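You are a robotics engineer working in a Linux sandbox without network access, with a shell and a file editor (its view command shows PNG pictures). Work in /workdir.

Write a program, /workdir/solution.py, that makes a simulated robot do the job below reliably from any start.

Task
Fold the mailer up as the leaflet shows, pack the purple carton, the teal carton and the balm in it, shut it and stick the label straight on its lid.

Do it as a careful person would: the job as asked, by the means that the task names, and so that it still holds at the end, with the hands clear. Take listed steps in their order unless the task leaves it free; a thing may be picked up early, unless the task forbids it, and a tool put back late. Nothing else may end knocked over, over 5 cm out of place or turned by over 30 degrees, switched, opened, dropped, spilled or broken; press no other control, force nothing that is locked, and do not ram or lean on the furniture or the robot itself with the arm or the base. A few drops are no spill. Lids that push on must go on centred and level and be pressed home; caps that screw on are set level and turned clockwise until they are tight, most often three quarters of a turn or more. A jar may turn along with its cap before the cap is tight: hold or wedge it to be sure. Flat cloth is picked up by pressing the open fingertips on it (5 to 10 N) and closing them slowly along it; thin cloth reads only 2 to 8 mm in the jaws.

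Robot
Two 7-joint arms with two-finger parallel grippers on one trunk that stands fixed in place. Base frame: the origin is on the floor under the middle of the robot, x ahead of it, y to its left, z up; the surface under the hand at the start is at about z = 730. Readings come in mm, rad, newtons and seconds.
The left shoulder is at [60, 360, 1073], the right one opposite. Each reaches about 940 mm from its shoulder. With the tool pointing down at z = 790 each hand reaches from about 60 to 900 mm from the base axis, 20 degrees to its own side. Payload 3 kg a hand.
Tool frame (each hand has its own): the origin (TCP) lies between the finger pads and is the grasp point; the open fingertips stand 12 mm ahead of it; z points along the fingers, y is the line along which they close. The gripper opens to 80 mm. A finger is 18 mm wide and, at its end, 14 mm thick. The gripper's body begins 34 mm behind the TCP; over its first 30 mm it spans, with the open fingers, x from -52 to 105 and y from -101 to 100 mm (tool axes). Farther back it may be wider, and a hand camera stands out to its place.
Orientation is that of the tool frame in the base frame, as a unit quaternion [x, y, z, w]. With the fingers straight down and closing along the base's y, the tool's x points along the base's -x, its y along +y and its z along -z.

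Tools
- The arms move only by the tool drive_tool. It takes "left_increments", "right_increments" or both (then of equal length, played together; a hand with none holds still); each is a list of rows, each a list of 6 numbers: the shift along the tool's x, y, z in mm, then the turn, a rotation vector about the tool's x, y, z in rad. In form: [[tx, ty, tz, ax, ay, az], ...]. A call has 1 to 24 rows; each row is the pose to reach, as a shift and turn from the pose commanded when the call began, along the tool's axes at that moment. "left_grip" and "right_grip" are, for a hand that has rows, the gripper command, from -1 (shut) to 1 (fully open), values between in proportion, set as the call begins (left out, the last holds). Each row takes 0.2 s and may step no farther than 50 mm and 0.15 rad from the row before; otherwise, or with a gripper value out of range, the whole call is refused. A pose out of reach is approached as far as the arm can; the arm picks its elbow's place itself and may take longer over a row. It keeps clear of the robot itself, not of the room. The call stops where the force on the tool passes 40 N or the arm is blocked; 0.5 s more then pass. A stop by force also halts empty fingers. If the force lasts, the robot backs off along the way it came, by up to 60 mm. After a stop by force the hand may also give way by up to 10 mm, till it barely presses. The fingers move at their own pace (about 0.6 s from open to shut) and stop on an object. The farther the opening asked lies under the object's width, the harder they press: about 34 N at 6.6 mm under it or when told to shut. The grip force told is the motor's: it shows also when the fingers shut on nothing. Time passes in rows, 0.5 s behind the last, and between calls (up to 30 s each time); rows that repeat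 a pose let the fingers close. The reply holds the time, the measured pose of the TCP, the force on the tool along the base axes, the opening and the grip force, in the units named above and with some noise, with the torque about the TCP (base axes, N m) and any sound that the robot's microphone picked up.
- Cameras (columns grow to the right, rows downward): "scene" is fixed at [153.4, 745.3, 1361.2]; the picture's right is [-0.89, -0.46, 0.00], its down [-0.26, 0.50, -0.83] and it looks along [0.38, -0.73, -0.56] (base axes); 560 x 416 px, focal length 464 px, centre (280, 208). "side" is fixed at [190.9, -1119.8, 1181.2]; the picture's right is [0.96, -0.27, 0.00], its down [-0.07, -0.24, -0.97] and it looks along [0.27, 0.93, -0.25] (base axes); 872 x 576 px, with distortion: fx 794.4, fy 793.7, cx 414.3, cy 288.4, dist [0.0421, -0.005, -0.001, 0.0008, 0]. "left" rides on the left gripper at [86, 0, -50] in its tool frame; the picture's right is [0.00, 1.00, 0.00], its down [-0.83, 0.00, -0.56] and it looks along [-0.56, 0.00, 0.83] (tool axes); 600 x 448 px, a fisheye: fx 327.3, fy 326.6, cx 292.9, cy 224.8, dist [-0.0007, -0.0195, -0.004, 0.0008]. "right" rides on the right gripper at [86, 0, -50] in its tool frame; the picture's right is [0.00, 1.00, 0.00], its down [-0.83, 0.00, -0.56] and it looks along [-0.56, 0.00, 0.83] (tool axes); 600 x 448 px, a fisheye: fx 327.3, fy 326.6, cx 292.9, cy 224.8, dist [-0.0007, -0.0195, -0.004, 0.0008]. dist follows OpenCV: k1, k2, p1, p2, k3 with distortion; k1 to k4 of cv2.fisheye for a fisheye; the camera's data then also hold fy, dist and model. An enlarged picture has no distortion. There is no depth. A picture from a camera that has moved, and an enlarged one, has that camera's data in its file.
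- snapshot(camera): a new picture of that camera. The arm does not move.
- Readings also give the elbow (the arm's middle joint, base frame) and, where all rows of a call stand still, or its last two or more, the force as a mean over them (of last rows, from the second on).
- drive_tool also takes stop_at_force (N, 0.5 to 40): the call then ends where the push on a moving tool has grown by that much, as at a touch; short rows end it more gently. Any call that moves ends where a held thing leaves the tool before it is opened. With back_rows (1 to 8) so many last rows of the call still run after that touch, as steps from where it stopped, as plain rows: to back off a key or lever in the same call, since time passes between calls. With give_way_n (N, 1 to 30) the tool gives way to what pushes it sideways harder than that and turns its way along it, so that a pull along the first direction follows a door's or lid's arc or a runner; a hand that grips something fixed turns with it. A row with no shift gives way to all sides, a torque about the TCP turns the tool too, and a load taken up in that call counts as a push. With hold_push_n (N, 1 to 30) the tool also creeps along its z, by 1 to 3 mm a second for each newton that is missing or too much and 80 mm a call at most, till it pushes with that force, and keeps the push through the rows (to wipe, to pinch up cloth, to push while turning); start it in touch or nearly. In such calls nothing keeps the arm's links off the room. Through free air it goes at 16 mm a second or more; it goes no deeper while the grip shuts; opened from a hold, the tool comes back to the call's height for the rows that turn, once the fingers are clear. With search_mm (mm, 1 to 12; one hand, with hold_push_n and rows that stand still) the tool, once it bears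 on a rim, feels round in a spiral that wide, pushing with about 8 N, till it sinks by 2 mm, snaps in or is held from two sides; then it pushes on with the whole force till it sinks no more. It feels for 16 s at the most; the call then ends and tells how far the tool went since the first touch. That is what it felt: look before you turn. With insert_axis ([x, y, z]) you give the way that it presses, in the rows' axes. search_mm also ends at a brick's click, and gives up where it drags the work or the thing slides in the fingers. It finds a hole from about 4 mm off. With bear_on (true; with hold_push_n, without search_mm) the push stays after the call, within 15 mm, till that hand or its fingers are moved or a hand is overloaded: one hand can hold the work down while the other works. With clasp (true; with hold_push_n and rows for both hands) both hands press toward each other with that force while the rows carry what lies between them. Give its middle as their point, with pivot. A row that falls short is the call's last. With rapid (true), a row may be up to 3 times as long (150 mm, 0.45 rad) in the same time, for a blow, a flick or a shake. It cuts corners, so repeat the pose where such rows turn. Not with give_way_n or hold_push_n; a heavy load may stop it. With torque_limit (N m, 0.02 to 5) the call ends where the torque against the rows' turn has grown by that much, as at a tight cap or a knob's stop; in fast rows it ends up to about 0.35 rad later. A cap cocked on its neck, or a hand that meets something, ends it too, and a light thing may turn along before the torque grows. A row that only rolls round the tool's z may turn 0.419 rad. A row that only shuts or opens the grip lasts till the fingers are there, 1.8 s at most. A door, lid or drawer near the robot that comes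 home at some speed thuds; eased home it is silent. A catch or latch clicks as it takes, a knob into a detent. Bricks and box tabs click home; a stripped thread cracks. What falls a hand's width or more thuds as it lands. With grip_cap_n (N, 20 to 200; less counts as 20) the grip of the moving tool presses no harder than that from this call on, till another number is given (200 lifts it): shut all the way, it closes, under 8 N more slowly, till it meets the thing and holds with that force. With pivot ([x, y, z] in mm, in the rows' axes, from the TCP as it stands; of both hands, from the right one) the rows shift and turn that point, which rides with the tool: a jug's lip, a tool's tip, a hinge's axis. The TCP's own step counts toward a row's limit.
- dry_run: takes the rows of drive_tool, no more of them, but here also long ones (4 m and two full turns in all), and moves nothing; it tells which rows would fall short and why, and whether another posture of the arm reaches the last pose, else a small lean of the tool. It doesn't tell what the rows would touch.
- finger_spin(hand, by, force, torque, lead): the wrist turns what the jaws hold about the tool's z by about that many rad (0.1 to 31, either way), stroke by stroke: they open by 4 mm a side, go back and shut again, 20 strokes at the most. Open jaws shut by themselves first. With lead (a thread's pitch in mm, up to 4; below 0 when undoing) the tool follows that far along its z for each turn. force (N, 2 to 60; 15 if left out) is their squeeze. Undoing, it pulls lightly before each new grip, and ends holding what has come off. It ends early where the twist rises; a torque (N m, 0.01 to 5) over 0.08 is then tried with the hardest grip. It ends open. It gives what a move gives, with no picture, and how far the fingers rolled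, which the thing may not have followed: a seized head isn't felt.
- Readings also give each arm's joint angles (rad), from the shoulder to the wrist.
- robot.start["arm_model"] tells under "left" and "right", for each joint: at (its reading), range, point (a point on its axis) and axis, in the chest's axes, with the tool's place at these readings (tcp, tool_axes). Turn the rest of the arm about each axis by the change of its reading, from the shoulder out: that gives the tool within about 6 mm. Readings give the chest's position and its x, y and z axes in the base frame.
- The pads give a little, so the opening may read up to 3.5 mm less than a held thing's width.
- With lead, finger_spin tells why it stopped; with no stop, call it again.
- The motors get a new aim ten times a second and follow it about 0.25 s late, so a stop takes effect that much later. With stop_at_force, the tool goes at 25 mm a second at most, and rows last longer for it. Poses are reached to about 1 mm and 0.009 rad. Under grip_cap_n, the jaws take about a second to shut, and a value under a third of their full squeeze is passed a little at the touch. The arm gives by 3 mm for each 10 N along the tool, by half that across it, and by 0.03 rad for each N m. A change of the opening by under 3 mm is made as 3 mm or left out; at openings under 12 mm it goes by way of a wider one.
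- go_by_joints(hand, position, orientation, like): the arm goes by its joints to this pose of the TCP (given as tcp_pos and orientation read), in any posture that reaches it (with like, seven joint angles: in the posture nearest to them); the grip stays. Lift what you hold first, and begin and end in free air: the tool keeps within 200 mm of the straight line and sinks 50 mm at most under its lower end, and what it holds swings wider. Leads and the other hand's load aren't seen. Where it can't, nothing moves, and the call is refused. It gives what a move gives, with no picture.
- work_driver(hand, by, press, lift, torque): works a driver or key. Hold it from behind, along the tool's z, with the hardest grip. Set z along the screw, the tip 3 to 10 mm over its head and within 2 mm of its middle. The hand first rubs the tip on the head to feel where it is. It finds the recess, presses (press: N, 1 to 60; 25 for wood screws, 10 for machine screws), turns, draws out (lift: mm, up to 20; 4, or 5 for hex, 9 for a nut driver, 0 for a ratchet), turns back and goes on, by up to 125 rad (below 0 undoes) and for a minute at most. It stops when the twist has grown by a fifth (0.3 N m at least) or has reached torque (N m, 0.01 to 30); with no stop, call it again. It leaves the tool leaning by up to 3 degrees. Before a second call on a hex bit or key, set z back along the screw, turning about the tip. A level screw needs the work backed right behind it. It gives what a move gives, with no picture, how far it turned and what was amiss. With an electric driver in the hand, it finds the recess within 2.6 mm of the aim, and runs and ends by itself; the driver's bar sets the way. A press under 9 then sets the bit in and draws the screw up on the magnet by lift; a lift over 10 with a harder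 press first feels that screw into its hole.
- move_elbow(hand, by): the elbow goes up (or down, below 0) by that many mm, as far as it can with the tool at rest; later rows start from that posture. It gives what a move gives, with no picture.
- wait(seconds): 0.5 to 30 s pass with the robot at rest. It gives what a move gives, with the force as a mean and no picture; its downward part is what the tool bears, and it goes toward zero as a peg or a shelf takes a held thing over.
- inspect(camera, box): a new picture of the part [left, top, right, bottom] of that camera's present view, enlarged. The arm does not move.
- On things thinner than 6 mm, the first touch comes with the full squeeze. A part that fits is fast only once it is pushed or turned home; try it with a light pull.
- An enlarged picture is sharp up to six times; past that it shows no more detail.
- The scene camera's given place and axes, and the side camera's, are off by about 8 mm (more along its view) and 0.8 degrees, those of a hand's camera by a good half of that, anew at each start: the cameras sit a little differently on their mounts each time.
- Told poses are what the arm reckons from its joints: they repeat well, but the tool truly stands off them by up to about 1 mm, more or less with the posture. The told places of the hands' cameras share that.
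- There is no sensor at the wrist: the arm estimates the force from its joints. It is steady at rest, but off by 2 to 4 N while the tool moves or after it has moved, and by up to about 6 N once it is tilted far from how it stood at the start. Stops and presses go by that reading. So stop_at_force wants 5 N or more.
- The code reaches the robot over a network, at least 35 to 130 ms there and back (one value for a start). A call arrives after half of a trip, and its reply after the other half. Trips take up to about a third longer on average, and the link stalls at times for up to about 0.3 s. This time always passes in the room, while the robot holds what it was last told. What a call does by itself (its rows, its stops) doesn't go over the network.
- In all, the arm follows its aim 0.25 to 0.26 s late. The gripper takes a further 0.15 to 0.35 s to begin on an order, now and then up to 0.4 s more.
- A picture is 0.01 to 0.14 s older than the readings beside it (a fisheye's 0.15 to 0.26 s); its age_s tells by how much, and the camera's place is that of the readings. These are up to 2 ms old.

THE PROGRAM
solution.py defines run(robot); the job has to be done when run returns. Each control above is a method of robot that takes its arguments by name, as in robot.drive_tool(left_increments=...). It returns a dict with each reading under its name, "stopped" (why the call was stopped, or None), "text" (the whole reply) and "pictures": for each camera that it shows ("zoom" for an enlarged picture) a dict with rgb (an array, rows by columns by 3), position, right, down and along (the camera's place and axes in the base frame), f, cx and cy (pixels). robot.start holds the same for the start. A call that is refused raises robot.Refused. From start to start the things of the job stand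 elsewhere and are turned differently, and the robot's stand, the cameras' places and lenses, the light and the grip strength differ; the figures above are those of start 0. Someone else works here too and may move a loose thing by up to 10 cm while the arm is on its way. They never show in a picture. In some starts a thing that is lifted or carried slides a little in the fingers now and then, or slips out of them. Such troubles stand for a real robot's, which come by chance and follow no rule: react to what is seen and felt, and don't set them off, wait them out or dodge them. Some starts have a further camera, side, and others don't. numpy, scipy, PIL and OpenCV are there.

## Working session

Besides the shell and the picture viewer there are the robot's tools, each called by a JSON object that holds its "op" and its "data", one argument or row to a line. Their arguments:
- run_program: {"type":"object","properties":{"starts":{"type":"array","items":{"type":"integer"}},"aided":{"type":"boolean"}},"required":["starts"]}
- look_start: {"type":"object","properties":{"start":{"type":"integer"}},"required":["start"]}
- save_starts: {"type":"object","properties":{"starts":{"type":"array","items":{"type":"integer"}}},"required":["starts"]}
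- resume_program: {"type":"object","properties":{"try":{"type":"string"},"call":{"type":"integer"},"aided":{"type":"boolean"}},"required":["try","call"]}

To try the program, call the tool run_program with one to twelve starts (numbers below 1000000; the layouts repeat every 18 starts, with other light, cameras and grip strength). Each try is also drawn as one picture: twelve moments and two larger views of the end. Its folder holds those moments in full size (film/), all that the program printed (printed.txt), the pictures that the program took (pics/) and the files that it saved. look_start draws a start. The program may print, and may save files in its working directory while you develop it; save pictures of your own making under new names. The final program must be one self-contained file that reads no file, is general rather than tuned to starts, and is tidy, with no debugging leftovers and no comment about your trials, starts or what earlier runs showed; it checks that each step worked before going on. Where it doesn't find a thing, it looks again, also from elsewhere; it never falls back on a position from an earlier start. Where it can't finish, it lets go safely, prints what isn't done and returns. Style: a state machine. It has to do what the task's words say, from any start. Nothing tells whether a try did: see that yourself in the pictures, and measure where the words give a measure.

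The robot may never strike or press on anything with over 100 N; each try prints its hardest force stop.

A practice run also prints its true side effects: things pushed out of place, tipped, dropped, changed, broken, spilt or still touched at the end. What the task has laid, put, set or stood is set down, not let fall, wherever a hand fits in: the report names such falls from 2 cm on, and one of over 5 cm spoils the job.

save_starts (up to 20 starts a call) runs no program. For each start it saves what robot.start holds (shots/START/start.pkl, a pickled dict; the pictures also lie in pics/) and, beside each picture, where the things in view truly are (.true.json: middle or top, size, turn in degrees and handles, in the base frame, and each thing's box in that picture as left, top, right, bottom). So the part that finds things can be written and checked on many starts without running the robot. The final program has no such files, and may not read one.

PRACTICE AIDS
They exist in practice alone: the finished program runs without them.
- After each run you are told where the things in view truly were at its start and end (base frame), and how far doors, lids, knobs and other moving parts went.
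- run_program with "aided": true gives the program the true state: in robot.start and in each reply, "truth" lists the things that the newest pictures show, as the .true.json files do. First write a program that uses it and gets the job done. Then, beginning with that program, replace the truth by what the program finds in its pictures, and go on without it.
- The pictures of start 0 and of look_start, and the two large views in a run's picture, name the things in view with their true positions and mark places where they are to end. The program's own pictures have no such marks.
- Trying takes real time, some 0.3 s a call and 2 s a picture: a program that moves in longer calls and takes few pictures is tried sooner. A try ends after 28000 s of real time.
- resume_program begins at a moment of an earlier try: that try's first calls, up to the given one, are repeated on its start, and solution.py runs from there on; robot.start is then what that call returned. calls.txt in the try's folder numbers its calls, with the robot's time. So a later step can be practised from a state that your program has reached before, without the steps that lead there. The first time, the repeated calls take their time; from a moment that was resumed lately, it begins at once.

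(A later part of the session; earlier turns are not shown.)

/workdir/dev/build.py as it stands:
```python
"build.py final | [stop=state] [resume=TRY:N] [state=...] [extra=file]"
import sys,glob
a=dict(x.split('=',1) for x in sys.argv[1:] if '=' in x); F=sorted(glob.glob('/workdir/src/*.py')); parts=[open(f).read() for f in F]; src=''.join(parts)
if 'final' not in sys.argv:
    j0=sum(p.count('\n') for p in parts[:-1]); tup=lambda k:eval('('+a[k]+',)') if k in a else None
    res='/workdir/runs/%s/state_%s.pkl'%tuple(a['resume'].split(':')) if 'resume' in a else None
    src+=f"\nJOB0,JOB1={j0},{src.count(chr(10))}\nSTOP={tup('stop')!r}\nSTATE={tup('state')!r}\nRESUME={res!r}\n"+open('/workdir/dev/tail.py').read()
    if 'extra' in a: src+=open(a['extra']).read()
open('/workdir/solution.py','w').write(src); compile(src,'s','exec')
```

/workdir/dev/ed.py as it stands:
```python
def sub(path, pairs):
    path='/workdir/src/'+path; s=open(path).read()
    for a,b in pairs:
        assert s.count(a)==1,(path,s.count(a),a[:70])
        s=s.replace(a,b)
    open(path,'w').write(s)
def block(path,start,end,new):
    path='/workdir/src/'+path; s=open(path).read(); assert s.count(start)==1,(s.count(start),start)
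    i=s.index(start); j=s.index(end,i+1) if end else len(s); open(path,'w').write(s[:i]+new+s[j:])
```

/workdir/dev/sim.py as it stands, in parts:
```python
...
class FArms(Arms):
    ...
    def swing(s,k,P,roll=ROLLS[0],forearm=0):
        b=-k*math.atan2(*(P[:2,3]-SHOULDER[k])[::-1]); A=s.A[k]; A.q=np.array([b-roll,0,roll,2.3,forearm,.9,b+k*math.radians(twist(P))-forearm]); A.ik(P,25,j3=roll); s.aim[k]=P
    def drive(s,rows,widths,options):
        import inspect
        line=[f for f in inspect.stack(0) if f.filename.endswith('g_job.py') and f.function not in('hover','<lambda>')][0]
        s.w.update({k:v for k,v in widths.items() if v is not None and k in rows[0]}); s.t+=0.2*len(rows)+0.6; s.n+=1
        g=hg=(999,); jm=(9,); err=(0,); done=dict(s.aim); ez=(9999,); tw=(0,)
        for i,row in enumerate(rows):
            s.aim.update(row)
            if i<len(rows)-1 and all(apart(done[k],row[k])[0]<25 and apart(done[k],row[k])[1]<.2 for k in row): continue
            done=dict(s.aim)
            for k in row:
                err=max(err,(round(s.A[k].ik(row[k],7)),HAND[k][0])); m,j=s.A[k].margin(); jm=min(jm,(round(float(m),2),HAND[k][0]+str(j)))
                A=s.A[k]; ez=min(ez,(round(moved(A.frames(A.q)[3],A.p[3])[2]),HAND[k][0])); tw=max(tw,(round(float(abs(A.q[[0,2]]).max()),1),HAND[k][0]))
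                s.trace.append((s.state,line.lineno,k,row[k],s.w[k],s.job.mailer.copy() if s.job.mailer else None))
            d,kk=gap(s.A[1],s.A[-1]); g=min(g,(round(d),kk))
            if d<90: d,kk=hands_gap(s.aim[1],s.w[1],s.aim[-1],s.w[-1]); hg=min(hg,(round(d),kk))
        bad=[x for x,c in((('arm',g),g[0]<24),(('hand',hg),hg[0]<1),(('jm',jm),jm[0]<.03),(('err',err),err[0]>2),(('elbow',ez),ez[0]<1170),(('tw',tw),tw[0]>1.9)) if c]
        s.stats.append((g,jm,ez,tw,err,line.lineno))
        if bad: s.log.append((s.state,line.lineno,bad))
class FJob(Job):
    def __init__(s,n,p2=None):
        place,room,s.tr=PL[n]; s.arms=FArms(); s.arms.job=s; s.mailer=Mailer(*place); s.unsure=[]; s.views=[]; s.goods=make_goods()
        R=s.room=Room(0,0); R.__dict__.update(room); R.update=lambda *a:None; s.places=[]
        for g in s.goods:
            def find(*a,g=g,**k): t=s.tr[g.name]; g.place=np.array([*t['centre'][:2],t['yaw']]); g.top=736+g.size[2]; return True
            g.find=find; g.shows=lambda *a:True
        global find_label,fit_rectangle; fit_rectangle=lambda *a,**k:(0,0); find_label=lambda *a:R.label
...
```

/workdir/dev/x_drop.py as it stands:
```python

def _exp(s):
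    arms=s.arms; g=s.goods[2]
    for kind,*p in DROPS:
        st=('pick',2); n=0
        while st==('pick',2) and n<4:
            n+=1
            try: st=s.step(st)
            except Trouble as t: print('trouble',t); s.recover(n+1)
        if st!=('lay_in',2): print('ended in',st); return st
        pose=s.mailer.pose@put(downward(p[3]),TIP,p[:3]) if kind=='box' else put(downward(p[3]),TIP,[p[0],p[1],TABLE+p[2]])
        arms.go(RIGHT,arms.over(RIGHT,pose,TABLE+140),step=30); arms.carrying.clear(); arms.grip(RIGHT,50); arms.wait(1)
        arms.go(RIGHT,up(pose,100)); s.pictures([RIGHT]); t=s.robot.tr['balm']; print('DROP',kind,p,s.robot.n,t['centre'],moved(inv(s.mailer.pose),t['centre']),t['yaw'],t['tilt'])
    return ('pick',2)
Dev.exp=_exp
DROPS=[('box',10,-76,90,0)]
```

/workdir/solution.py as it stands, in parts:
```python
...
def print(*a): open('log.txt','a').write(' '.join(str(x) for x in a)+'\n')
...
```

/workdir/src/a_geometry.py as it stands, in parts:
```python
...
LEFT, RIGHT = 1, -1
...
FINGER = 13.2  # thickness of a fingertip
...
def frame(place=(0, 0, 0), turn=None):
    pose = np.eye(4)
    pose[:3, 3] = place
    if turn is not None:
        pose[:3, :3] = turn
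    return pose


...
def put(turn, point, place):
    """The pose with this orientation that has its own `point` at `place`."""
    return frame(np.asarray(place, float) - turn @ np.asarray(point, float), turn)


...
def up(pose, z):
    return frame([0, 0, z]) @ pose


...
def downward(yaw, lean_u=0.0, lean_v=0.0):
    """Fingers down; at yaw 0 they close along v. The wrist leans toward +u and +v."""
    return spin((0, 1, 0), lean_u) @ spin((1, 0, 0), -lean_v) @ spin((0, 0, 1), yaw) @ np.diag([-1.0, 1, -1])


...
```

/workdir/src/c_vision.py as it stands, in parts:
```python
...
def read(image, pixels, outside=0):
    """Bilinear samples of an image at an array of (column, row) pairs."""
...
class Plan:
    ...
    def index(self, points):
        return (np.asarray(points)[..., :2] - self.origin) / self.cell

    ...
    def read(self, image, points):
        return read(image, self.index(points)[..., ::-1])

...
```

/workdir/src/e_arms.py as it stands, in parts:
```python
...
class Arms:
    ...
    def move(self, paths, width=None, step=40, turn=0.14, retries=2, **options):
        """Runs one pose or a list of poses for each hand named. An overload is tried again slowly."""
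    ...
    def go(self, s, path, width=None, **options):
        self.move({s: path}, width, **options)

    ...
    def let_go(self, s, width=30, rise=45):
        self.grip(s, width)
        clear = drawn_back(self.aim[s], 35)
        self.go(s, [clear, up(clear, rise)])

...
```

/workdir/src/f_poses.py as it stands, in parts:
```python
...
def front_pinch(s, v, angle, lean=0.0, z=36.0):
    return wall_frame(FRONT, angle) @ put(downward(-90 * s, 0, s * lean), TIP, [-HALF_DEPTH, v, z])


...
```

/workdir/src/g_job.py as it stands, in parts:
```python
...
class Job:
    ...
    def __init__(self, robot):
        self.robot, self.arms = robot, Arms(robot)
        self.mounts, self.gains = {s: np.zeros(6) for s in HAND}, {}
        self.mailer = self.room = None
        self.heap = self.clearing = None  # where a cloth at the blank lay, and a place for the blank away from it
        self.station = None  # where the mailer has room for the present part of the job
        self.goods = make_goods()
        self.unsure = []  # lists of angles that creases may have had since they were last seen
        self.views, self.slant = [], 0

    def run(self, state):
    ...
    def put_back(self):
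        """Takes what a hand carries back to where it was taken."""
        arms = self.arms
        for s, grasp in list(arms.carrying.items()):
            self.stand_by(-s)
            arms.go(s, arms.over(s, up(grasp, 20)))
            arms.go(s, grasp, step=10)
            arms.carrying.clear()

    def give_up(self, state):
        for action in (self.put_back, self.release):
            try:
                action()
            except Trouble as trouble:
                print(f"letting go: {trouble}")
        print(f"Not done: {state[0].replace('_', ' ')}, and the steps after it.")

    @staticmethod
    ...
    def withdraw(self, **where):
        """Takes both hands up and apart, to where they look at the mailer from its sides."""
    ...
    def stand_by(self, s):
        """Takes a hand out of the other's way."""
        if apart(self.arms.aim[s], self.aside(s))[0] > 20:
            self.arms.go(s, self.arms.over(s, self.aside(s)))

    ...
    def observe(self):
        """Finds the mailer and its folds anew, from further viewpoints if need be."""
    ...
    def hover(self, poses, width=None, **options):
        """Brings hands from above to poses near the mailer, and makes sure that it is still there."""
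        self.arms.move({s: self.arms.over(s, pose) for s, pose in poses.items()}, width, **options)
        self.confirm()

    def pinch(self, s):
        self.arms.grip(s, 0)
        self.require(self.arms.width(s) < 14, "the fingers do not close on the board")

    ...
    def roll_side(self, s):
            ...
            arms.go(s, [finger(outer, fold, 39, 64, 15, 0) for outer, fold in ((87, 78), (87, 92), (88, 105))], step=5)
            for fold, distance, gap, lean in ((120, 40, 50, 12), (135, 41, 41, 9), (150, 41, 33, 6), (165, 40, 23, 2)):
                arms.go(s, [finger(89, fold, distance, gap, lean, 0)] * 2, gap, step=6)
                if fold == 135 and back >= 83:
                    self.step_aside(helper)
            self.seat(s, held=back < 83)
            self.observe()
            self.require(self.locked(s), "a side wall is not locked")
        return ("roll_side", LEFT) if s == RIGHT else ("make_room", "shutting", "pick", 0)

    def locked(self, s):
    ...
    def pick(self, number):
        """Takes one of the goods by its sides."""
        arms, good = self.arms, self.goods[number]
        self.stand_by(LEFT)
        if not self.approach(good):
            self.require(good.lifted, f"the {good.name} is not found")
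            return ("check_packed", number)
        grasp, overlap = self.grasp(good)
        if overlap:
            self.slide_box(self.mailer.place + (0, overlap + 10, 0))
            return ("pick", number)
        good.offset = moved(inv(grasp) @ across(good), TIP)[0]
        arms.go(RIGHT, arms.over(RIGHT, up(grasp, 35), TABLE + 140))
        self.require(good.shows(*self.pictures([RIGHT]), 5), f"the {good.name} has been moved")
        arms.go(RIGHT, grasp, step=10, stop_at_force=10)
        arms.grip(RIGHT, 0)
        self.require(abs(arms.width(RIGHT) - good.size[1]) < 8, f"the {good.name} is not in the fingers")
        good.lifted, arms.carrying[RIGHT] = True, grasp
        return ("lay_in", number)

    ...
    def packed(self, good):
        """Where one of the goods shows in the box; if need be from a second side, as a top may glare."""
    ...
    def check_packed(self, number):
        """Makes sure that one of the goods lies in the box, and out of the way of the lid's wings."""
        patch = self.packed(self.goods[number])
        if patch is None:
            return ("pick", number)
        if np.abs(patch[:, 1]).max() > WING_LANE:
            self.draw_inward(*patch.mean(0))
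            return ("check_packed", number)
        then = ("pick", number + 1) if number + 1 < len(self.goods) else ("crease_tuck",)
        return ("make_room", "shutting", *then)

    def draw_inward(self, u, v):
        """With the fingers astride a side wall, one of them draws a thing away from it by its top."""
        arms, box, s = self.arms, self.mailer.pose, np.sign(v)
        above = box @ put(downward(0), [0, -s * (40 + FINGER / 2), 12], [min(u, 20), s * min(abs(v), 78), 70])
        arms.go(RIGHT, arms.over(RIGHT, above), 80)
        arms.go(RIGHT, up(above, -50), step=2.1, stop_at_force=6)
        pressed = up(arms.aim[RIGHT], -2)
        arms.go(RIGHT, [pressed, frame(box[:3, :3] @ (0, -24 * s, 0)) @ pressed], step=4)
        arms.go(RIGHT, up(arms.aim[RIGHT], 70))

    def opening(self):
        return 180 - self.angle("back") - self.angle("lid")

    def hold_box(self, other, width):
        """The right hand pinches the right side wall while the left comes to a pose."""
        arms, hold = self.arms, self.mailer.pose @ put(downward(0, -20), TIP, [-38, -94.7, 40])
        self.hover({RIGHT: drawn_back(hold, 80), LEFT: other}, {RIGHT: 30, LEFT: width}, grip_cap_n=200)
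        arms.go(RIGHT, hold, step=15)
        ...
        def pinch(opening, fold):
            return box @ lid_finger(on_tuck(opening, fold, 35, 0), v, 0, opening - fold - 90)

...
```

{"op": "resume_program", "data": {
  "try": "127_start265",
  "call": 538,
  "aided": true
}}

```text
start 265: the program ran to its end; ended at 1212 s after 306 calls; force stops 0; side effects: swap balm was dropped, not set down; balm was let fall 6 cm into its place; picture: runs/131_start265/film.png
truly, at the start (base frame, mm): mailer middle [452.0, 232.0, 732.0], turned -106.0 degrees; purple carton middle [698.0, -30.0, 749.0], turned -73.0 degrees; mailer inside top [455.0, 231.0, 733.0], turned -106.0 degrees; teal carton middle [643.0, -45.0, 749.0], turned -75.0 degrees; balm middle [589.0, -60.0, 747.0], turned -78.0 degrees; label middle [372.0, -163.0, 805.0], turned -83.0 degrees; mailer left back ear middle [574.0, 324.0, 732.0], turned to -0.0 degrees (shut 90.0, open 0.0); mailer left outer wall middle [488.0, 357.0, 732.0], turned to 1.0 degrees (shut 90.0, open 0.0); mailer left wall top middle [498.0, 390.0, 733.0], turned to 1.3 degrees (shut 90.0, open 0.0); mailer left lid wing middle [660.0, 286.0, 732.0], turned to -0.0 degrees (shut 90.0, open 0.0); mailer left inner wall middle [507.0, 423.0, 735.0], turned to 1.3 degrees (shut 90.0, open 0.0); mailer back wall middle [541.0, 206.0, 732.0], turned to -0.1 degrees (shut 90.0, open 0.0); pink towel middle [559.0, 535.0, 753.0], its own corners [[614.0, 623.0, 733.0], [502.0, 549.0, 732.0], [439.0, 488.0, 733.0], [725.0, 544.0, 733.0]], 30% lying open; mailer lid middle [629.0, 181.0, 732.0], turned to 0.1 degrees (shut 90.0, open 0.0); mailer left front ear middle [398.0, 375.0, 732.0], turned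 to -0.0 degrees (shut 90.0, open 0.0); swatch stick middle [608.0, -318.0, 748.0], turned 90.0 degrees
truly, at the end (base frame, mm): mailer middle [458.0, 154.0, 731.0], turned -90.0 degrees; teal carton middle [457.0, 157.0, 746.0], turned 180.0 degrees; label middle [372.0, -163.0, 805.0], turned -83.0 degrees; mailer right wall top middle [457.0, 58.0, 795.0], turned to 80.8 degrees (shut 90.0, open 0.0); mailer left wall top middle [459.0, 249.0, 795.0], turned to 81.6 degrees (shut 90.0, open 0.0); mailer left lid wing middle [456.0, 241.0, 784.0], turned to 89.9 degrees (shut 90.0, open 0.0); mailer right lid wing middle [454.0, 74.0, 785.0], turned to 108.4 degrees (shut 90.0, open 0.0); mailer right outer wall middle [457.0, 55.0, 763.0], turned to 89.6 degrees (shut 90.0, open 0.0); mailer left outer wall middle [459.0, 252.0, 763.0], turned to 89.6 degrees (shut 90.0, open 0.0); label feeder middle [410.0, -158.0, 767.0], turned -83.0 degrees; mailer lid middle [461.0, 154.0, 807.0], turned to 78.1 degrees (shut 90.0, open 0.0); mailer tuck flap middle [401.0, 154.0, 791.0], turned to 98.6 degrees (shut 90.0, open 0.0); goods board middle [643.0, -45.0, 733.0], turned -75.0 degrees; mailer back wall middle [519.0, 153.0, 763.0], turned to 90.1 degrees (shut 90.0, open 0.0); pink towel middle [547.0, 559.0, 758.0], its own corners [[613.0, 623.0, 733.0], [502.0, 548.0, 733.0], [598.0, 528.0, 769.0], [686.0, 596.0, 734.0]], 22% lying open; mailer front wall middle [396.0, 154.0, 763.0], turned to 89.4 degrees (shut 90.0, open 0.0)
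truly, parts that move: mailer left back ear turns from 90 (shut) to 0 (open) degrees: -0 at the start, -0 to 89.6 on the way, 89.5 at the end; mailer left outer wall turns from 90 (shut) to 0 (open) degrees: 1 at the start, 1 to 89.6 on the way, 89.6 at the end; mailer left wall top turns from 90 (shut) to 0 (open) degrees: 1.3 at the start, 1.3 to 81.6 on the way, 81.6 at the end; mailer left lid wing turns from 90 (shut) to 0 (open) degrees: -0 at the start, -0 to 89.9 on the way, 89.9 at the end; mailer left inner wall turns from 90 (shut) to 0 (open) degrees: 1.3 at the start, 1.3 to 97.7 on the way, 97.7 at the end; mailer back wall turns from 90 (shut) to 0 (open) degrees: -0.1 at the start, -0.1 to 91.2 on the way, 90.1 at the end; mailer lid turns from 90 (shut) to 0 (open) degrees: 0.1 at the start, -86.4 to 78.3 on the way, 78.1 at the end; mailer left front ear turns from 90 (shut) to 0 (open) degrees: -0 at the start, -0 to 89.5 on the way, 89.5 at the end
```

```bash
cd /workdir; cut -c1-200 runs/131_start265/log.txt | head -50; grep -n "draw_inward" runs/131_start265/moves.txt | cut -c1-230
```

```text
[538 816s/0] exp
[538 816s/0] pick 2
   special grasp [0.0 28.0 -0.0] [-18.0 0.0 0.0] overlap 40
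   see 560 [457.8 199.4 -0.2] s0.94 d0.4 err[-1.2 2.4 -0.2]
[560 844s/34] pick 2
   special grasp [-0.0 28.0 0.0] [-18.0 0.0 0.0] overlap 0
   ! 574  0 stopped in row 5 (right hand): the held thing left the tool; the commanded pose is now the measured one
   shot 576
exp: the arm was stopped: stopped in row 5 (right hand): the held thing left the tool; the commanded pose is now the measured one
   see 584 [458.3 199.6 -0.3] s0.92 d0.5 err[-0.7 2.6 -0.3]
[584 872s/61] exp
[584 872s/61] pick 2
   special grasp [-0.0 14.0 -0.0] [-18.0 0.0 0.0] overlap 0
DROP box [10, -76, 90, 0] 603 [450.0, 124.0, 744.0] [-7.9 -75.6 14.0] 178.0 0
[603 898s/84] pick 2
[621 928s/114] check_packed 2
   packed balm (array([-42, -88]), array([ 30, -58])) (array([-7.9, -75.6, 14.0]), 178.0, 0)
   ! 626 draw_inward 670 stopped in row 24 (right hand): the force on the tool changed by as much as was asked; the commanded pose now lies on the row's line, as far along as the tool g
[628 944s/131] check_packed 2
   packed balm (array([-40, -68]), array([ 30, -40])) (array([-8.0, -55.6, 14.0]), 178.0, 0)
[631 947s/134] make_room shutting crease_tuck
   see 640 [459.8 218.4 -0.7] s0.95 d0.4 err[-0.2 2.4 -0.7]
   shot 642
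make_room: the mailer has been moved
   see 647 [459.7 218.5 -0.6] s0.93 d0.4 err[-0.3 2.5 -0.6]
   see 660 [460.1 149.6 -0.4] s0.93 d0.4 err[0.1 2.6 -0.4]
[660 975s/171] make_room shutting crease_tuck
[660 975s/171] crease_tuck
   see 664 [459.7 149.2 -0.3] s0.93 d0.4 err[-0.3 2.2 -0.3]
   see 687 [460.1 152.4 -0.6] s0.93 d0.4 err[-0.9 2.4 -0.6] L=-70 T=75
[687 1015s/255] shut_lid
   see 718 [457.4 154.7 -0.5] s0.92 d0.4 err[-0.6 2.7 -0.5] L=78 T=90
   shot 720
shut_lid: the lid does not stay shut
   see 724 [457.4 154.8 -0.7] s0.90 d0.4 err[-0.6 2.8 -0.7] T=90/99
[724 1075s/358] shut_lid
[724 1075s/358] press_lid take_label
   ! 730 press_lid 781 stopped in row 14 (left hand): the force on the tool changed by as much as was asked; the commanded pose now lies on the row's line, as far along as the tool go
   see 736 [457.3 154.8 -0.7] s0.93 d0.4 err[-0.7 1.8 -0.7] L=78/77 T=90/99
   shot 738
press_lid: the lid does not stay shut
   see 742 [457.4 154.7 -0.6] s0.94 d0.4 err[-0.6 1.7 -0.6] T=90/99
[742 1096s/380] press_lid take_label
   ! 748 press_lid 781 stopped in row 14 (left hand): the force on the tool changed by as much as was asked; the commanded pose now lies on the row's line, as far along as the tool go
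   see 754 [457.3 154.7 -0.7] s0.93 d0.4 err[-0.7 1.7 -0.7] L=78/77 T=90/99
   shot 756
press_lid: the lid does not stay shut
   see 762 [457.3 155.0 -0.6] s0.92 d0.4 err[-0.7 2.0 -0.6] T=90/99
[762 1118s/407] press_lid take_label
   ! 768 press_lid 781 stopped in row 14 (left hand): the force on the tool changed by as much as was asked; the commanded pose now lies on the row's line, as far along as the tool go
160:625 936 draw_inward 669  R[-8 -122 69] F[1 -1 1] w80.0
161:626 941 draw_inward 670  R[-8 -121 25] F[1 1 1] w80.0 stopped in row 24 (right hand): the force on the tool changed by as much as was asked; the commanded pose now lies on the row's line, as far along as the tool g
162:627 943 draw_inward 672  R[-8 -98 25] F[-1 -4 5] w79.6
163:628 944 draw_inward 673  R[-8 -97 93] F[0 0 -2] w80.0
```

```bash
cd /workdir && python - <<'E'
exec(open('/workdir/dev/ed.py').read())
s=open('src/g_job.py').read()
a=s.index('    def draw_inward'); b=s.index('    def opening(self)')
s=s[:a]+'''    def draw_inward(self, u, v):
        """One hand holds the box; the other, astride a side wall, draws a thing away from it by its top."""
        arms, box, s = self.arms, self.mailer.pose, LEFT if v > 0 else RIGHT
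        hold = box @ front_pinch(-s, -s * 66, 89, 8, 38)
        above = box @ put(downward(0), [0, -s * (40 + FINGER / 2), 12], [min(u, 20), s * min(abs(v), 78), 70])
        self.withdraw()
        self.hover({-s: up(hold, 70), s: up(above, 40)}, {-s: 44, s: 80}, grip_cap_n=200)
        arms.move({-s: hold, s: above}, step=15)
        self.pinch(-s)
        arms.go(s, up(above, -55), step=2.3, stop_at_force=6)
        pressed = up(arms.aim[s], -2)
        arms.go(s, [pressed, frame(box[:3, :3] @ (0, -24 * s, 0)) @ pressed], step=4)
        arms.go(s, up(arms.aim[s], 70))
        arms.let_go(-s)
        self.observe()

'''+s[b:]
open('src/g_job.py','w').write(s)
sub('g_job.py',[('''        patch = self.packed(self.goods[number])
''','''        self.stand_by(LEFT)
        patch = self.packed(self.goods[number])
''')])
s=open('dev/x_drop.py').read()
s=s.replace("    return ('pick',2)\nDev","    return ('check_packed',2)\nDev").replace('-76,90','-80,90')
open('dev/x_drop.py','w').write(s)
E
awk 'length>120' src/*.py; python dev/build.py resume=127_start265:538 stop="'take_label'" state="'exp'" extra=dev/x_drop.py && echo ok
```

```text
ok
```

{"op": "resume_program", "data": {
  "try": "127_start265",
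  "call": 538,
  "aided": true
}}

```text
start 265: the program ran to its end; ended at 1065 s after 163 calls; force stops 0; side effects: swap balm was dropped, not set down; balm was let fall 7 cm into its place; picture: runs/132_start265/film.png
truly, at the start (base frame, mm): mailer middle [452.0, 232.0, 732.0], turned -106.0 degrees; purple carton middle [698.0, -30.0, 749.0], turned -73.0 degrees; mailer inside top [455.0, 231.0, 733.0], turned -106.0 degrees; teal carton middle [643.0, -45.0, 749.0], turned -75.0 degrees; balm middle [589.0, -60.0, 747.0], turned -78.0 degrees; label middle [372.0, -163.0, 805.0], turned -83.0 degrees; mailer left back ear middle [574.0, 324.0, 732.0], turned to -0.0 degrees (shut 90.0, open 0.0); mailer left outer wall middle [488.0, 357.0, 732.0], turned to 1.0 degrees (shut 90.0, open 0.0); mailer left wall top middle [498.0, 390.0, 733.0], turned to 1.3 degrees (shut 90.0, open 0.0); mailer left lid wing middle [660.0, 286.0, 732.0], turned to -0.0 degrees (shut 90.0, open 0.0); mailer left inner wall middle [507.0, 423.0, 735.0], turned to 1.3 degrees (shut 90.0, open 0.0); mailer back wall middle [541.0, 206.0, 732.0], turned to -0.1 degrees (shut 90.0, open 0.0); pink towel middle [559.0, 535.0, 753.0], its own corners [[614.0, 623.0, 733.0], [502.0, 549.0, 732.0], [439.0, 488.0, 733.0], [725.0, 544.0, 733.0]], 30% lying open; mailer lid middle [629.0, 181.0, 732.0], turned to 0.1 degrees (shut 90.0, open 0.0); mailer left front ear middle [398.0, 375.0, 732.0], turned to -0.0 degrees (shut 90.0, open 0.0); swatch stick middle [608.0, -318.0, 748.0], turned 90.0 degrees
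truly, at the end (base frame, mm): label middle [372.0, -163.0, 805.0], turned -83.0 degrees; mailer left wall top middle [460.0, 250.0, 795.0], turned to 81.6 degrees (shut 90.0, open 0.0); mailer right wall top middle [458.0, 60.0, 795.0], turned to 80.9 degrees (shut 90.0, open 0.0); mailer left lid wing middle [461.0, 242.0, 769.0], turned to 89.9 degrees (shut 90.0, open 0.0); mailer left outer wall middle [460.0, 253.0, 763.0], turned to 89.6 degrees (shut 90.0, open 0.0); mailer right outer wall middle [458.0, 56.0, 763.0], turned to 89.6 degrees (shut 90.0, open 0.0); mailer right lid wing middle [459.0, 70.0, 769.0], turned to 95.1 degrees (shut 90.0, open 0.0); mailer left inner wall middle [460.0, 246.0, 764.0], turned to 97.6 degrees (shut 90.0, open 0.0); mailer right inner wall middle [458.0, 63.0, 765.0], turned to 98.4 degrees (shut 90.0, open 0.0); label feeder middle [410.0, -158.0, 767.0], turned -83.0 degrees; mailer lid middle [460.0, 155.0, 792.0], turned to 91.5 degrees (shut 90.0, open 0.0); goods board middle [643.0, -45.0, 733.0], turned -75.0 degrees; mailer back wall middle [520.0, 154.0, 763.0], turned to 90.7 degrees (shut 90.0, open 0.0); pink towel middle [547.0, 559.0, 758.0], its own corners [[613.0, 623.0, 733.0], [502.0, 548.0, 733.0], [598.0, 528.0, 769.0], [686.0, 596.0, 734.0]], 22% lying open; mailer front wall middle [397.0, 155.0, 763.0], turned to 89.4 degrees (shut 90.0, open 0.0); swatch stick middle [574.0, -318.0, 748.0], turned 89.0 degrees
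truly, parts that move: mailer left back ear turns from 90 (shut) to 0 (open) degrees: -0 at the start, -0 to 89.6 on the way, 89.6 at the end; mailer left outer wall turns from 90 (shut) to 0 (open) degrees: 1 at the start, 1 to 89.6 on the way, 89.6 at the end; mailer left wall top turns from 90 (shut) to 0 (open) degrees: 1.3 at the start, 1.3 to 81.6 on the way, 81.6 at the end; mailer left lid wing turns from 90 (shut) to 0 (open) degrees: -0 at the start, -0 to 89.9 on the way, 89.9 at the end; mailer left inner wall turns from 90 (shut) to 0 (open) degrees: 1.3 at the start, 1.3 to 97.7 on the way, 97.6 at the end; mailer back wall turns from 90 (shut) to 0 (open) degrees: -0.1 at the start, -0.1 to 91.2 on the way, 90.7 at the end; mailer lid turns from 90 (shut) to 0 (open) degrees: 0.1 at the start, -86.7 to 91.5 on the way, 91.5 at the end; mailer left front ear turns from 90 (shut) to 0 (open) degrees: -0 at the start, -0 to 89.5 on the way, 89.5 at the end
```

```bash
cd /workdir; cut -c1-200 runs/132_start265/log.txt | head -50; grep -n "draw_inward" runs/132_start265/moves.txt | cut -c1-150; cat src/d_room.py
```

```text
[538 816s/0] exp
[538 816s/0] pick 2
   special grasp [0.0 28.0 -0.0] [-18.0 -0.0 0.0] overlap 40
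   see 560 [458.5 199.6 0.1] s0.94 d0.4 err[-0.5 2.6 0.1]
[560 844s/35] pick 2
   special grasp [-0.0 28.0 0.0] [-18.0 -0.0 0.0] overlap 0
DROP box [10, -80, 90, 0] 579 [461.0, 124.0, 744.0] [2.4 -75.6 14.0] 176.0 0
[579 871s/64] check_packed 2
   packed balm (array([-30, -88]), array([ 40, -62])) (array([2.4, -75.6, 14.0]), 176.0, 0)
   ! 592 draw_inward 675 stopped in row 22 (right hand): the force on the tool changed by as much as was asked; the commanded pose now lies on the row's line, as far along as the tool g
   see 601 [457.3 199.6 0.3] s0.95 d0.5 err[-0.7 2.6 0.3]
[601 906s/127] check_packed 2
   packed balm (array([-30, -76]), array([ 34, -46])) (array([3.4, -62.7, 14.0]), 178.0, 0)
   ! 614 draw_inward 675 stopped in row 22 (right hand): the force on the tool changed by as much as was asked; the commanded pose now lies on the row's line, as far along as the tool g
   see 624 [455.3 199.4 0.3] s0.94 d0.4 err[-0.7 2.4 0.3]
[624 942s/197] check_packed 2
   packed balm (array([-28, -64]), array([ 36, -38])) (array([4.4, -53.4, 14.0]), 177.0, 0)
[628 949s/202] make_room shutting crease_tuck
   see 641 [459.2 150.4 -0.1] s0.92 d0.4 err[-0.8 2.4 -0.1]
[641 965s/226] crease_tuck
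   see 645 [459.2 150.5 -0.1] s0.94 d0.4 err[-0.8 2.5 -0.1]
   see 668 [459.1 154.8 -0.5] s0.94 d0.4 err[-0.9 1.8 -0.5] L=-70 T=74
[668 1007s/319] shut_lid
   see 699 [458.3 157.1 -0.8] s0.95 d0.5 err[-0.7 2.1 0.2] L=86 T=90
   towel [] [[547.0, 559.0, 758.0]]
END [701 1064s/434]
53:586 885 draw_inward 672  L[-62 67 108] F[1 0 1] w44.0 R[0 -122 110] F[0 0 0] w80.0
55:590 888 draw_inward 673  L[-62 66 38] F[1 1 2] w44.0 R[0 -122 70] F[0 1 -1] w80.0
56:591 890 draw_inward 674  L[-62 66 38] F[0 1 1] w2.8
57:592 895 draw_inward 675  R[0 -123 25] F[0 0 1] w80.0 stopped in row 22 (right hand): the force on the tool changed by as much as was asked; the com
58:593 897 draw_inward 677  R[0 -98 25] F[0 -4 6] w79.6
59:594 898 draw_inward 678  R[-1 -99 92] F[0 1 -1] w80.0
60:595 899 draw_inward 679  L[-63 66 38] F[0 0 1] w30.0
61:596 900 draw_inward 679  L[-63 71 118] F[0 0 1] w30.0
70:608 919 draw_inward 672  L[-62 66 108] F[1 0 -1] w44.0 R[-4 -106 110] F[-1 0 0] w80.0
72:612 922 draw_inward 673  L[-62 66 39] F[1 0 0] w44.0 R[-4 -107 70] F[0 0 0] w80.0
73:613 924 draw_inward 674  L[-62 66 39] F[1 0 0] w2.8
74:614 929 draw_inward 675  R[-4 -107 25] F[1 0 1] w80.0 stopped in row 22 (right hand): the force on the tool changed by as much as was asked; the co
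75:615 931 draw_inward 677  R[-3 -82 26] F[0 -3 6] w79.6
76:616 932 draw_inward 678  R[-5 -83 93] F[1 0 -2] w80.0
77:617 934 draw_inward 679  L[-63 66 38] F[1 -1 0] w30.0
78:618 936 draw_inward 679  L[-63 70 117] F[1 0 -1] w30.0

# ---------------------------------------------------------------------------- finding work space

SHELF = 185.0  # what overhangs the table must end before the robot's own shelf
NEAREST = 345.0  # a hand that points down comes no closer to the robot
CLOTH_AREA = 100.0 ** 2  # the least that a cloth covers
FOLDS = 25.0  # mean height of a crumpled cloth
BLANK = [panel.outline for panel in PANELS.values()]

# For each part of the job: the table that the mailer needs, where fingertips reach down to the table
# beside it, what the hands sweep at a low height, and where the arms reach it best.
SPACE = {
    "front": (BLANK, [], [rectangle(-130, 190, -170, 190)], (470, 135)),
    "lid": (BLANK, [rectangle(183, 213, 141, 168), rectangle(183, 213, -168, -141)],
            [rectangle(95, 300, -190, 190), rectangle(180, 220, -268, 268)], (470, 125)),
    "sides": ([rectangle(-63, 63, -232, 232), rectangle(-63, 252, -92, 92)], [],
              [rectangle(-105, 105, -248, 248), rectangle(100, 190, -180, 180)], (478, 125)),
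    "shutting": ([rectangle(-65, 240, -100, 100), rectangle(240, 290, 0, 80)], [],
                 [rectangle(-195, 240, -130, 100), rectangle(60, 235, -230, -100)], (460, 115)),
}


def grown(mask, cells):
    change = cv2.dilate if cells > 0 else cv2.erode
    return change(mask.astype(np.uint8), np.ones((2 * abs(cells) + 1,) * 2, np.uint8))


def opened(mask, cells):
    return cv2.morphologyEx(mask.astype(np.uint8), cv2.MORPH_OPEN, np.ones((cells, cells), np.uint8))


class Cloth:
    """A cloth of the board's colour beside the flat blank: its middle, and where it meets the blank's rim."""

    def __init__(self, view, blank):
        self.plan, self.blank = Plan(150, 900, -150, 750, 3), blank
        self.patch = self.largest_patch(view, TABLE + CARD)
        shade = self.plan.from_above([view], TABLE + FOLDS, lambda _: view.tone[..., 0])
        folds = np.hypot(*np.gradient(shade)) * grown(self.largest_patch(view, TABLE + FOLDS), -2)
        self.middle = np.tensordot(folds, self.plan.points) / (folds.sum() + 1e-9)
        rim, outward = (np.vstack([getattr(panel, part) for panel in PANELS.values()]) for part in ("rim", "outward"))
        beyond = [moved(blank.pose, at_height(rim + distance * outward, 0))[:, :2] for distance in (0, 7, 14)]
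        touched = self.plan.read(self.patch, beyond[1:]).min(0) > 0.5
        self.contact, self.outward = beyond[0][touched], (beyond[1] - beyond[0])[touched]

    def largest_patch(self, view, z):
        pink = self.plan.from_above([view], z, lambda _: (view.chroma > PINK) * (1 - view.silhouette(self.blank)))
        _, labels, stats, _ = cv2.connectedComponentsWithStats(opened(pink > 0.5, 3))
        largest = labels == 1 + np.argmax([*stats[1:, cv2.CC_STAT_AREA], CLOTH_AREA / self.plan.cell ** 2])
        return grown(grown(largest, 4), -4).astype(np.float32)

    def hem(self, side):
        """The nearest point of the hem on one side of the contact with room for the fingers, and the way inward."""
        plan, contact = self.plan, self.contact.mean(0)
        border = self.patch > grown(self.patch, -1)
        inward = np.dstack(np.gradient(cv2.GaussianBlur(self.patch, (0, 0), 2)))[border]
        inward /= np.linalg.norm(inward, axis=1, keepdims=True) + 1e-9
        points, gap = plan.points[border], plan.gap(plan.under(self.blank))
        room = np.min([plan.read(gap, points + depth * inward) for depth in (-22, 0, 20, 40)], 0)
        across = (points - contact) @ ((self.middle - contact)[::-1] * (-side, side))
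        best = np.argmin(np.linalg.norm(points - contact, axis=1) + 1000 * ((room < 13) | (across < 0)))
        return points[best], inward[best]

    def peeling(self, side):
        """Poses that pinch the hem beside the contact and peel it up along the rim."""
        point, inward = self.hem(side)
        nearest = np.argsort(np.linalg.norm(self.contact - point, axis=1))[:3]
        along = heading(bearing(self.outward[nearest].sum(0)) + 90)
        along *= np.sign(along @ inward)
        places = [[*point + 7 * inward + distance * along, TABLE + z]
                  for distance, z in ((0, 0), (0, 10), (8, 26), (25, 38), (60, 48), (130, 55))]
        return [put(downward(bearing(inward) % 180 - 90), TIP, [max(x, NEAREST), y, z]) for x, y, z in places]


class Room:
    """A map of what stands around the mailer."""

    def __init__(self, edge, label):
        self.edge, self.label = edge, label
        self.plan = Plan(60, 1100, -450, 750, 5)
        self.mat, self.lain, self.pink = np.zeros((3, *self.plan.shape), bool)
        self.cloth = self.things = self.tall_things = None

    def update(self, views, mailer):
        """Free is where the mat has been seen, where the mailer has lain, and before the table's edge."""
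        plan, x = self.plan, self.plan.points[..., 0]
        green, seen = plan.tally(views, TABLE, lambda view: view.chroma < GREEN)
        pink, _ = plan.tally(views, TABLE, lambda view: view.chroma > 2 * PINK)
        self.mat |= green >= np.clip(seen - 1, 1, 2)
        covered = grown(plan.under(mailer), 1) > 0
        self.lain |= covered
        self.pink = np.where(seen > 0, (pink > 0.6 * seen) & ~covered, self.pink)
        taken = opened(~self.mat & ~self.lain & (x > self.edge + 25), 4)
        self.cloth = np.zeros(plan.shape, np.uint8)
        for contour in cv2.findContours(opened(taken * self.pink, 5), cv2.RETR_EXTERNAL, cv2.CHAIN_APPROX_SIMPLE)[0]:
            if cv2.contourArea(contour) * plan.cell ** 2 > CLOTH_AREA:
                cv2.fillConvexPoly(self.cloth, cv2.convexHull(contour), 1)
        feeder = plan.paint([moved(on_table(*self.label), at_height(FEEDER, 0))])
        self.things = self.nearness(taken | self.cloth | feeder | (x < SHELF))
        self.tall_things = self.nearness(feeder | grown(self.cloth, -4))

    def forget_under(self, cloth):
        """What a cloth covers now is no longer free."""
        bare = cloth.plan.read(cloth.patch, self.plan.points) < 0.5
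        self.mat, self.lain = self.mat & bare, self.lain & bare

    def distance(self, point):
        return np.linalg.norm(self.plan.points - point[:2], axis=2)

    def nearness(self, taken):
        return np.exp(-self.plan.gap(taken) / 8) + np.minimum(self.plan.gap(1 - taken), 50) / 5

    def crowding(self, shape, yaw):
        """For each place of a shape, how much it comes near or into other things."""
        return self.plan.sweep(self.things, self.plan.stamp(shape, yaw), outside=10)

    def cheapest(self, cost, yaw):
        return np.array([*self.plan.points[np.unravel_index(cost.argmin(), cost.shape)], yaw])

    def best_place(self, part, x_range=(0, np.inf)):
        """A place, square to the robot, with room for a part of the job and near to where the arms work best."""
        table, tips, hands, wish = SPACE[part]
        x, y = np.moveaxis(self.plan.points, 2, 0)
        cost = self.crowding(table, 0) + self.plan.sweep(self.tall_things, self.plan.stamp(hands, 0))
        cost += 4 * sum(self.crowding([tip], 0) for tip in tips)
        cost += ((x - wish[0]) / 8) ** 2 + ((y - wish[1]) / 22) ** 2
        cost[(x < x_range[0]) | (x > x_range[1])] = np.inf
        return self.cheapest(cost, 0.0)

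    def cloth_body(self):
        """Points that span the cloth."""
        return np.vstack([self.plan.level(TABLE + z)[grown(self.cloth, cells) > 0] for z, cells in ((0, 2), (50, -4))])

    def cloth_near(self, blank):
        return (self.cloth * (self.plan.gap(self.plan.under(blank)) < 30)).any()

    def way_out(self, blank, contact):
        """A place for the blank that is clear of the points at which something touches it."""
        yaw = blank.place[2]
        touched = np.min([self.distance(point) for point in contact], 0) < 45
        covered = self.plan.sweep(self.nearness(touched.astype(np.uint8)), self.plan.stamp(BLANK, yaw))
        cost = self.crowding(BLANK, yaw) + 0.3 * covered + 0.3 * self.distance(blank.place)
        cost[self.plan.points[..., 0] < self.edge + 100] = np.inf
        return self.cheapest(cost, yaw)

    def route(self, start, goal):
        """Places that take the flat blank to a goal: first into the clear, then turning bit by bit."""
        turn = wrap(goal[2] - start[2])
        steps = math.ceil(abs(turn) / 9)
        places = [np.array([*start[:2], goal[2] - turn])]
        for k in range(steps if steps > 1 else 0):
            yaw = goal[2] - turn * (1 - k / steps)
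            here = places[-1]
            swung = here[:2] + 50 * (heading(here[2]) - heading(yaw))
            cost = self.crowding(BLANK, yaw) + 0.5 * self.distance(swung) + 0.3 * self.distance(goal)
            places.append(self.cheapest(cost, yaw))
        return places + [goal]
```

```bash
cd /workdir && python - <<'E'
exec(open('/workdir/dev/ed.py').read())
sub('g_job.py',[('''        self.views, self.slant = [], 0
''','''        self.views = []  # the newest views of the mailer
        self.slant = 0  # how the fingers hold the label
        self.undone = ["folding", *(f"packing the {good.name}" for good in self.goods), "shutting", "labelling"]
'''),('''        print(f"Not done: {state[0].replace('_', ' ')}, and the steps after it.")
''','''        print(f"Gave up at the step {state[0]}. Not done: {', '.join(self.undone)}.")

    def tick_off(self, part):
        self.undone = [other for other in self.undone if other != part]
'''),('''        return ("roll_side", LEFT) if s == RIGHT else ("make_room", "shutting", "pick", 0)
''','''        if s == RIGHT:
            return ("roll_side", LEFT)
        self.tick_off("folding")
        return ("make_room", "shutting", "pick", 0)
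'''),('''        self.stand_by(LEFT)
        patch = self.packed(self.goods[number])
''','''        good = self.goods[number]
        self.stand_by(LEFT)
        patch = self.packed(good)
'''),('''        then = ("pick", number + 1) if number + 1 < len(self.goods) else ("crease_tuck",)
''','''        self.tick_off(f"packing the {good.name}")
        then = ("crease_tuck",) if good is self.goods[-1] else ("pick", number + 1)
'''),('''        arms = self.arms
        self.stand_by(RIGHT)
        arms.swing(RIGHT, frame([-80''','''        arms = self.arms
        self.tick_off("shutting")
        self.stand_by(RIGHT)
        arms.swing(RIGHT, frame([-80''')])
E
awk 'length>120' src/*.py; sed -i 's/s.goods=make_goods()$/s.goods=make_goods(); s.undone=[]/' dev/sim.py; timeout 500 python dev/sim.py 4 2>&1 | head -3; python dev/build.py final; python -m pyflakes solution.py 2>&1 | head; python -c "import solution; print('import ok')"; grep -n "truth\|pickle\|open(" solution.py; tail -5 solution.py; rm -rf bak/src_128; cp -r src bak/src_133; df -h /workdir | tail -1
```

```text
pick: the fingers do not close on the board
trouble
python3.13: No module named pyflakes
import ok
        return None


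def run(robot):
    Job(robot).run(("survey",))
/dev/vda        252G   12G   71G  14% /
```

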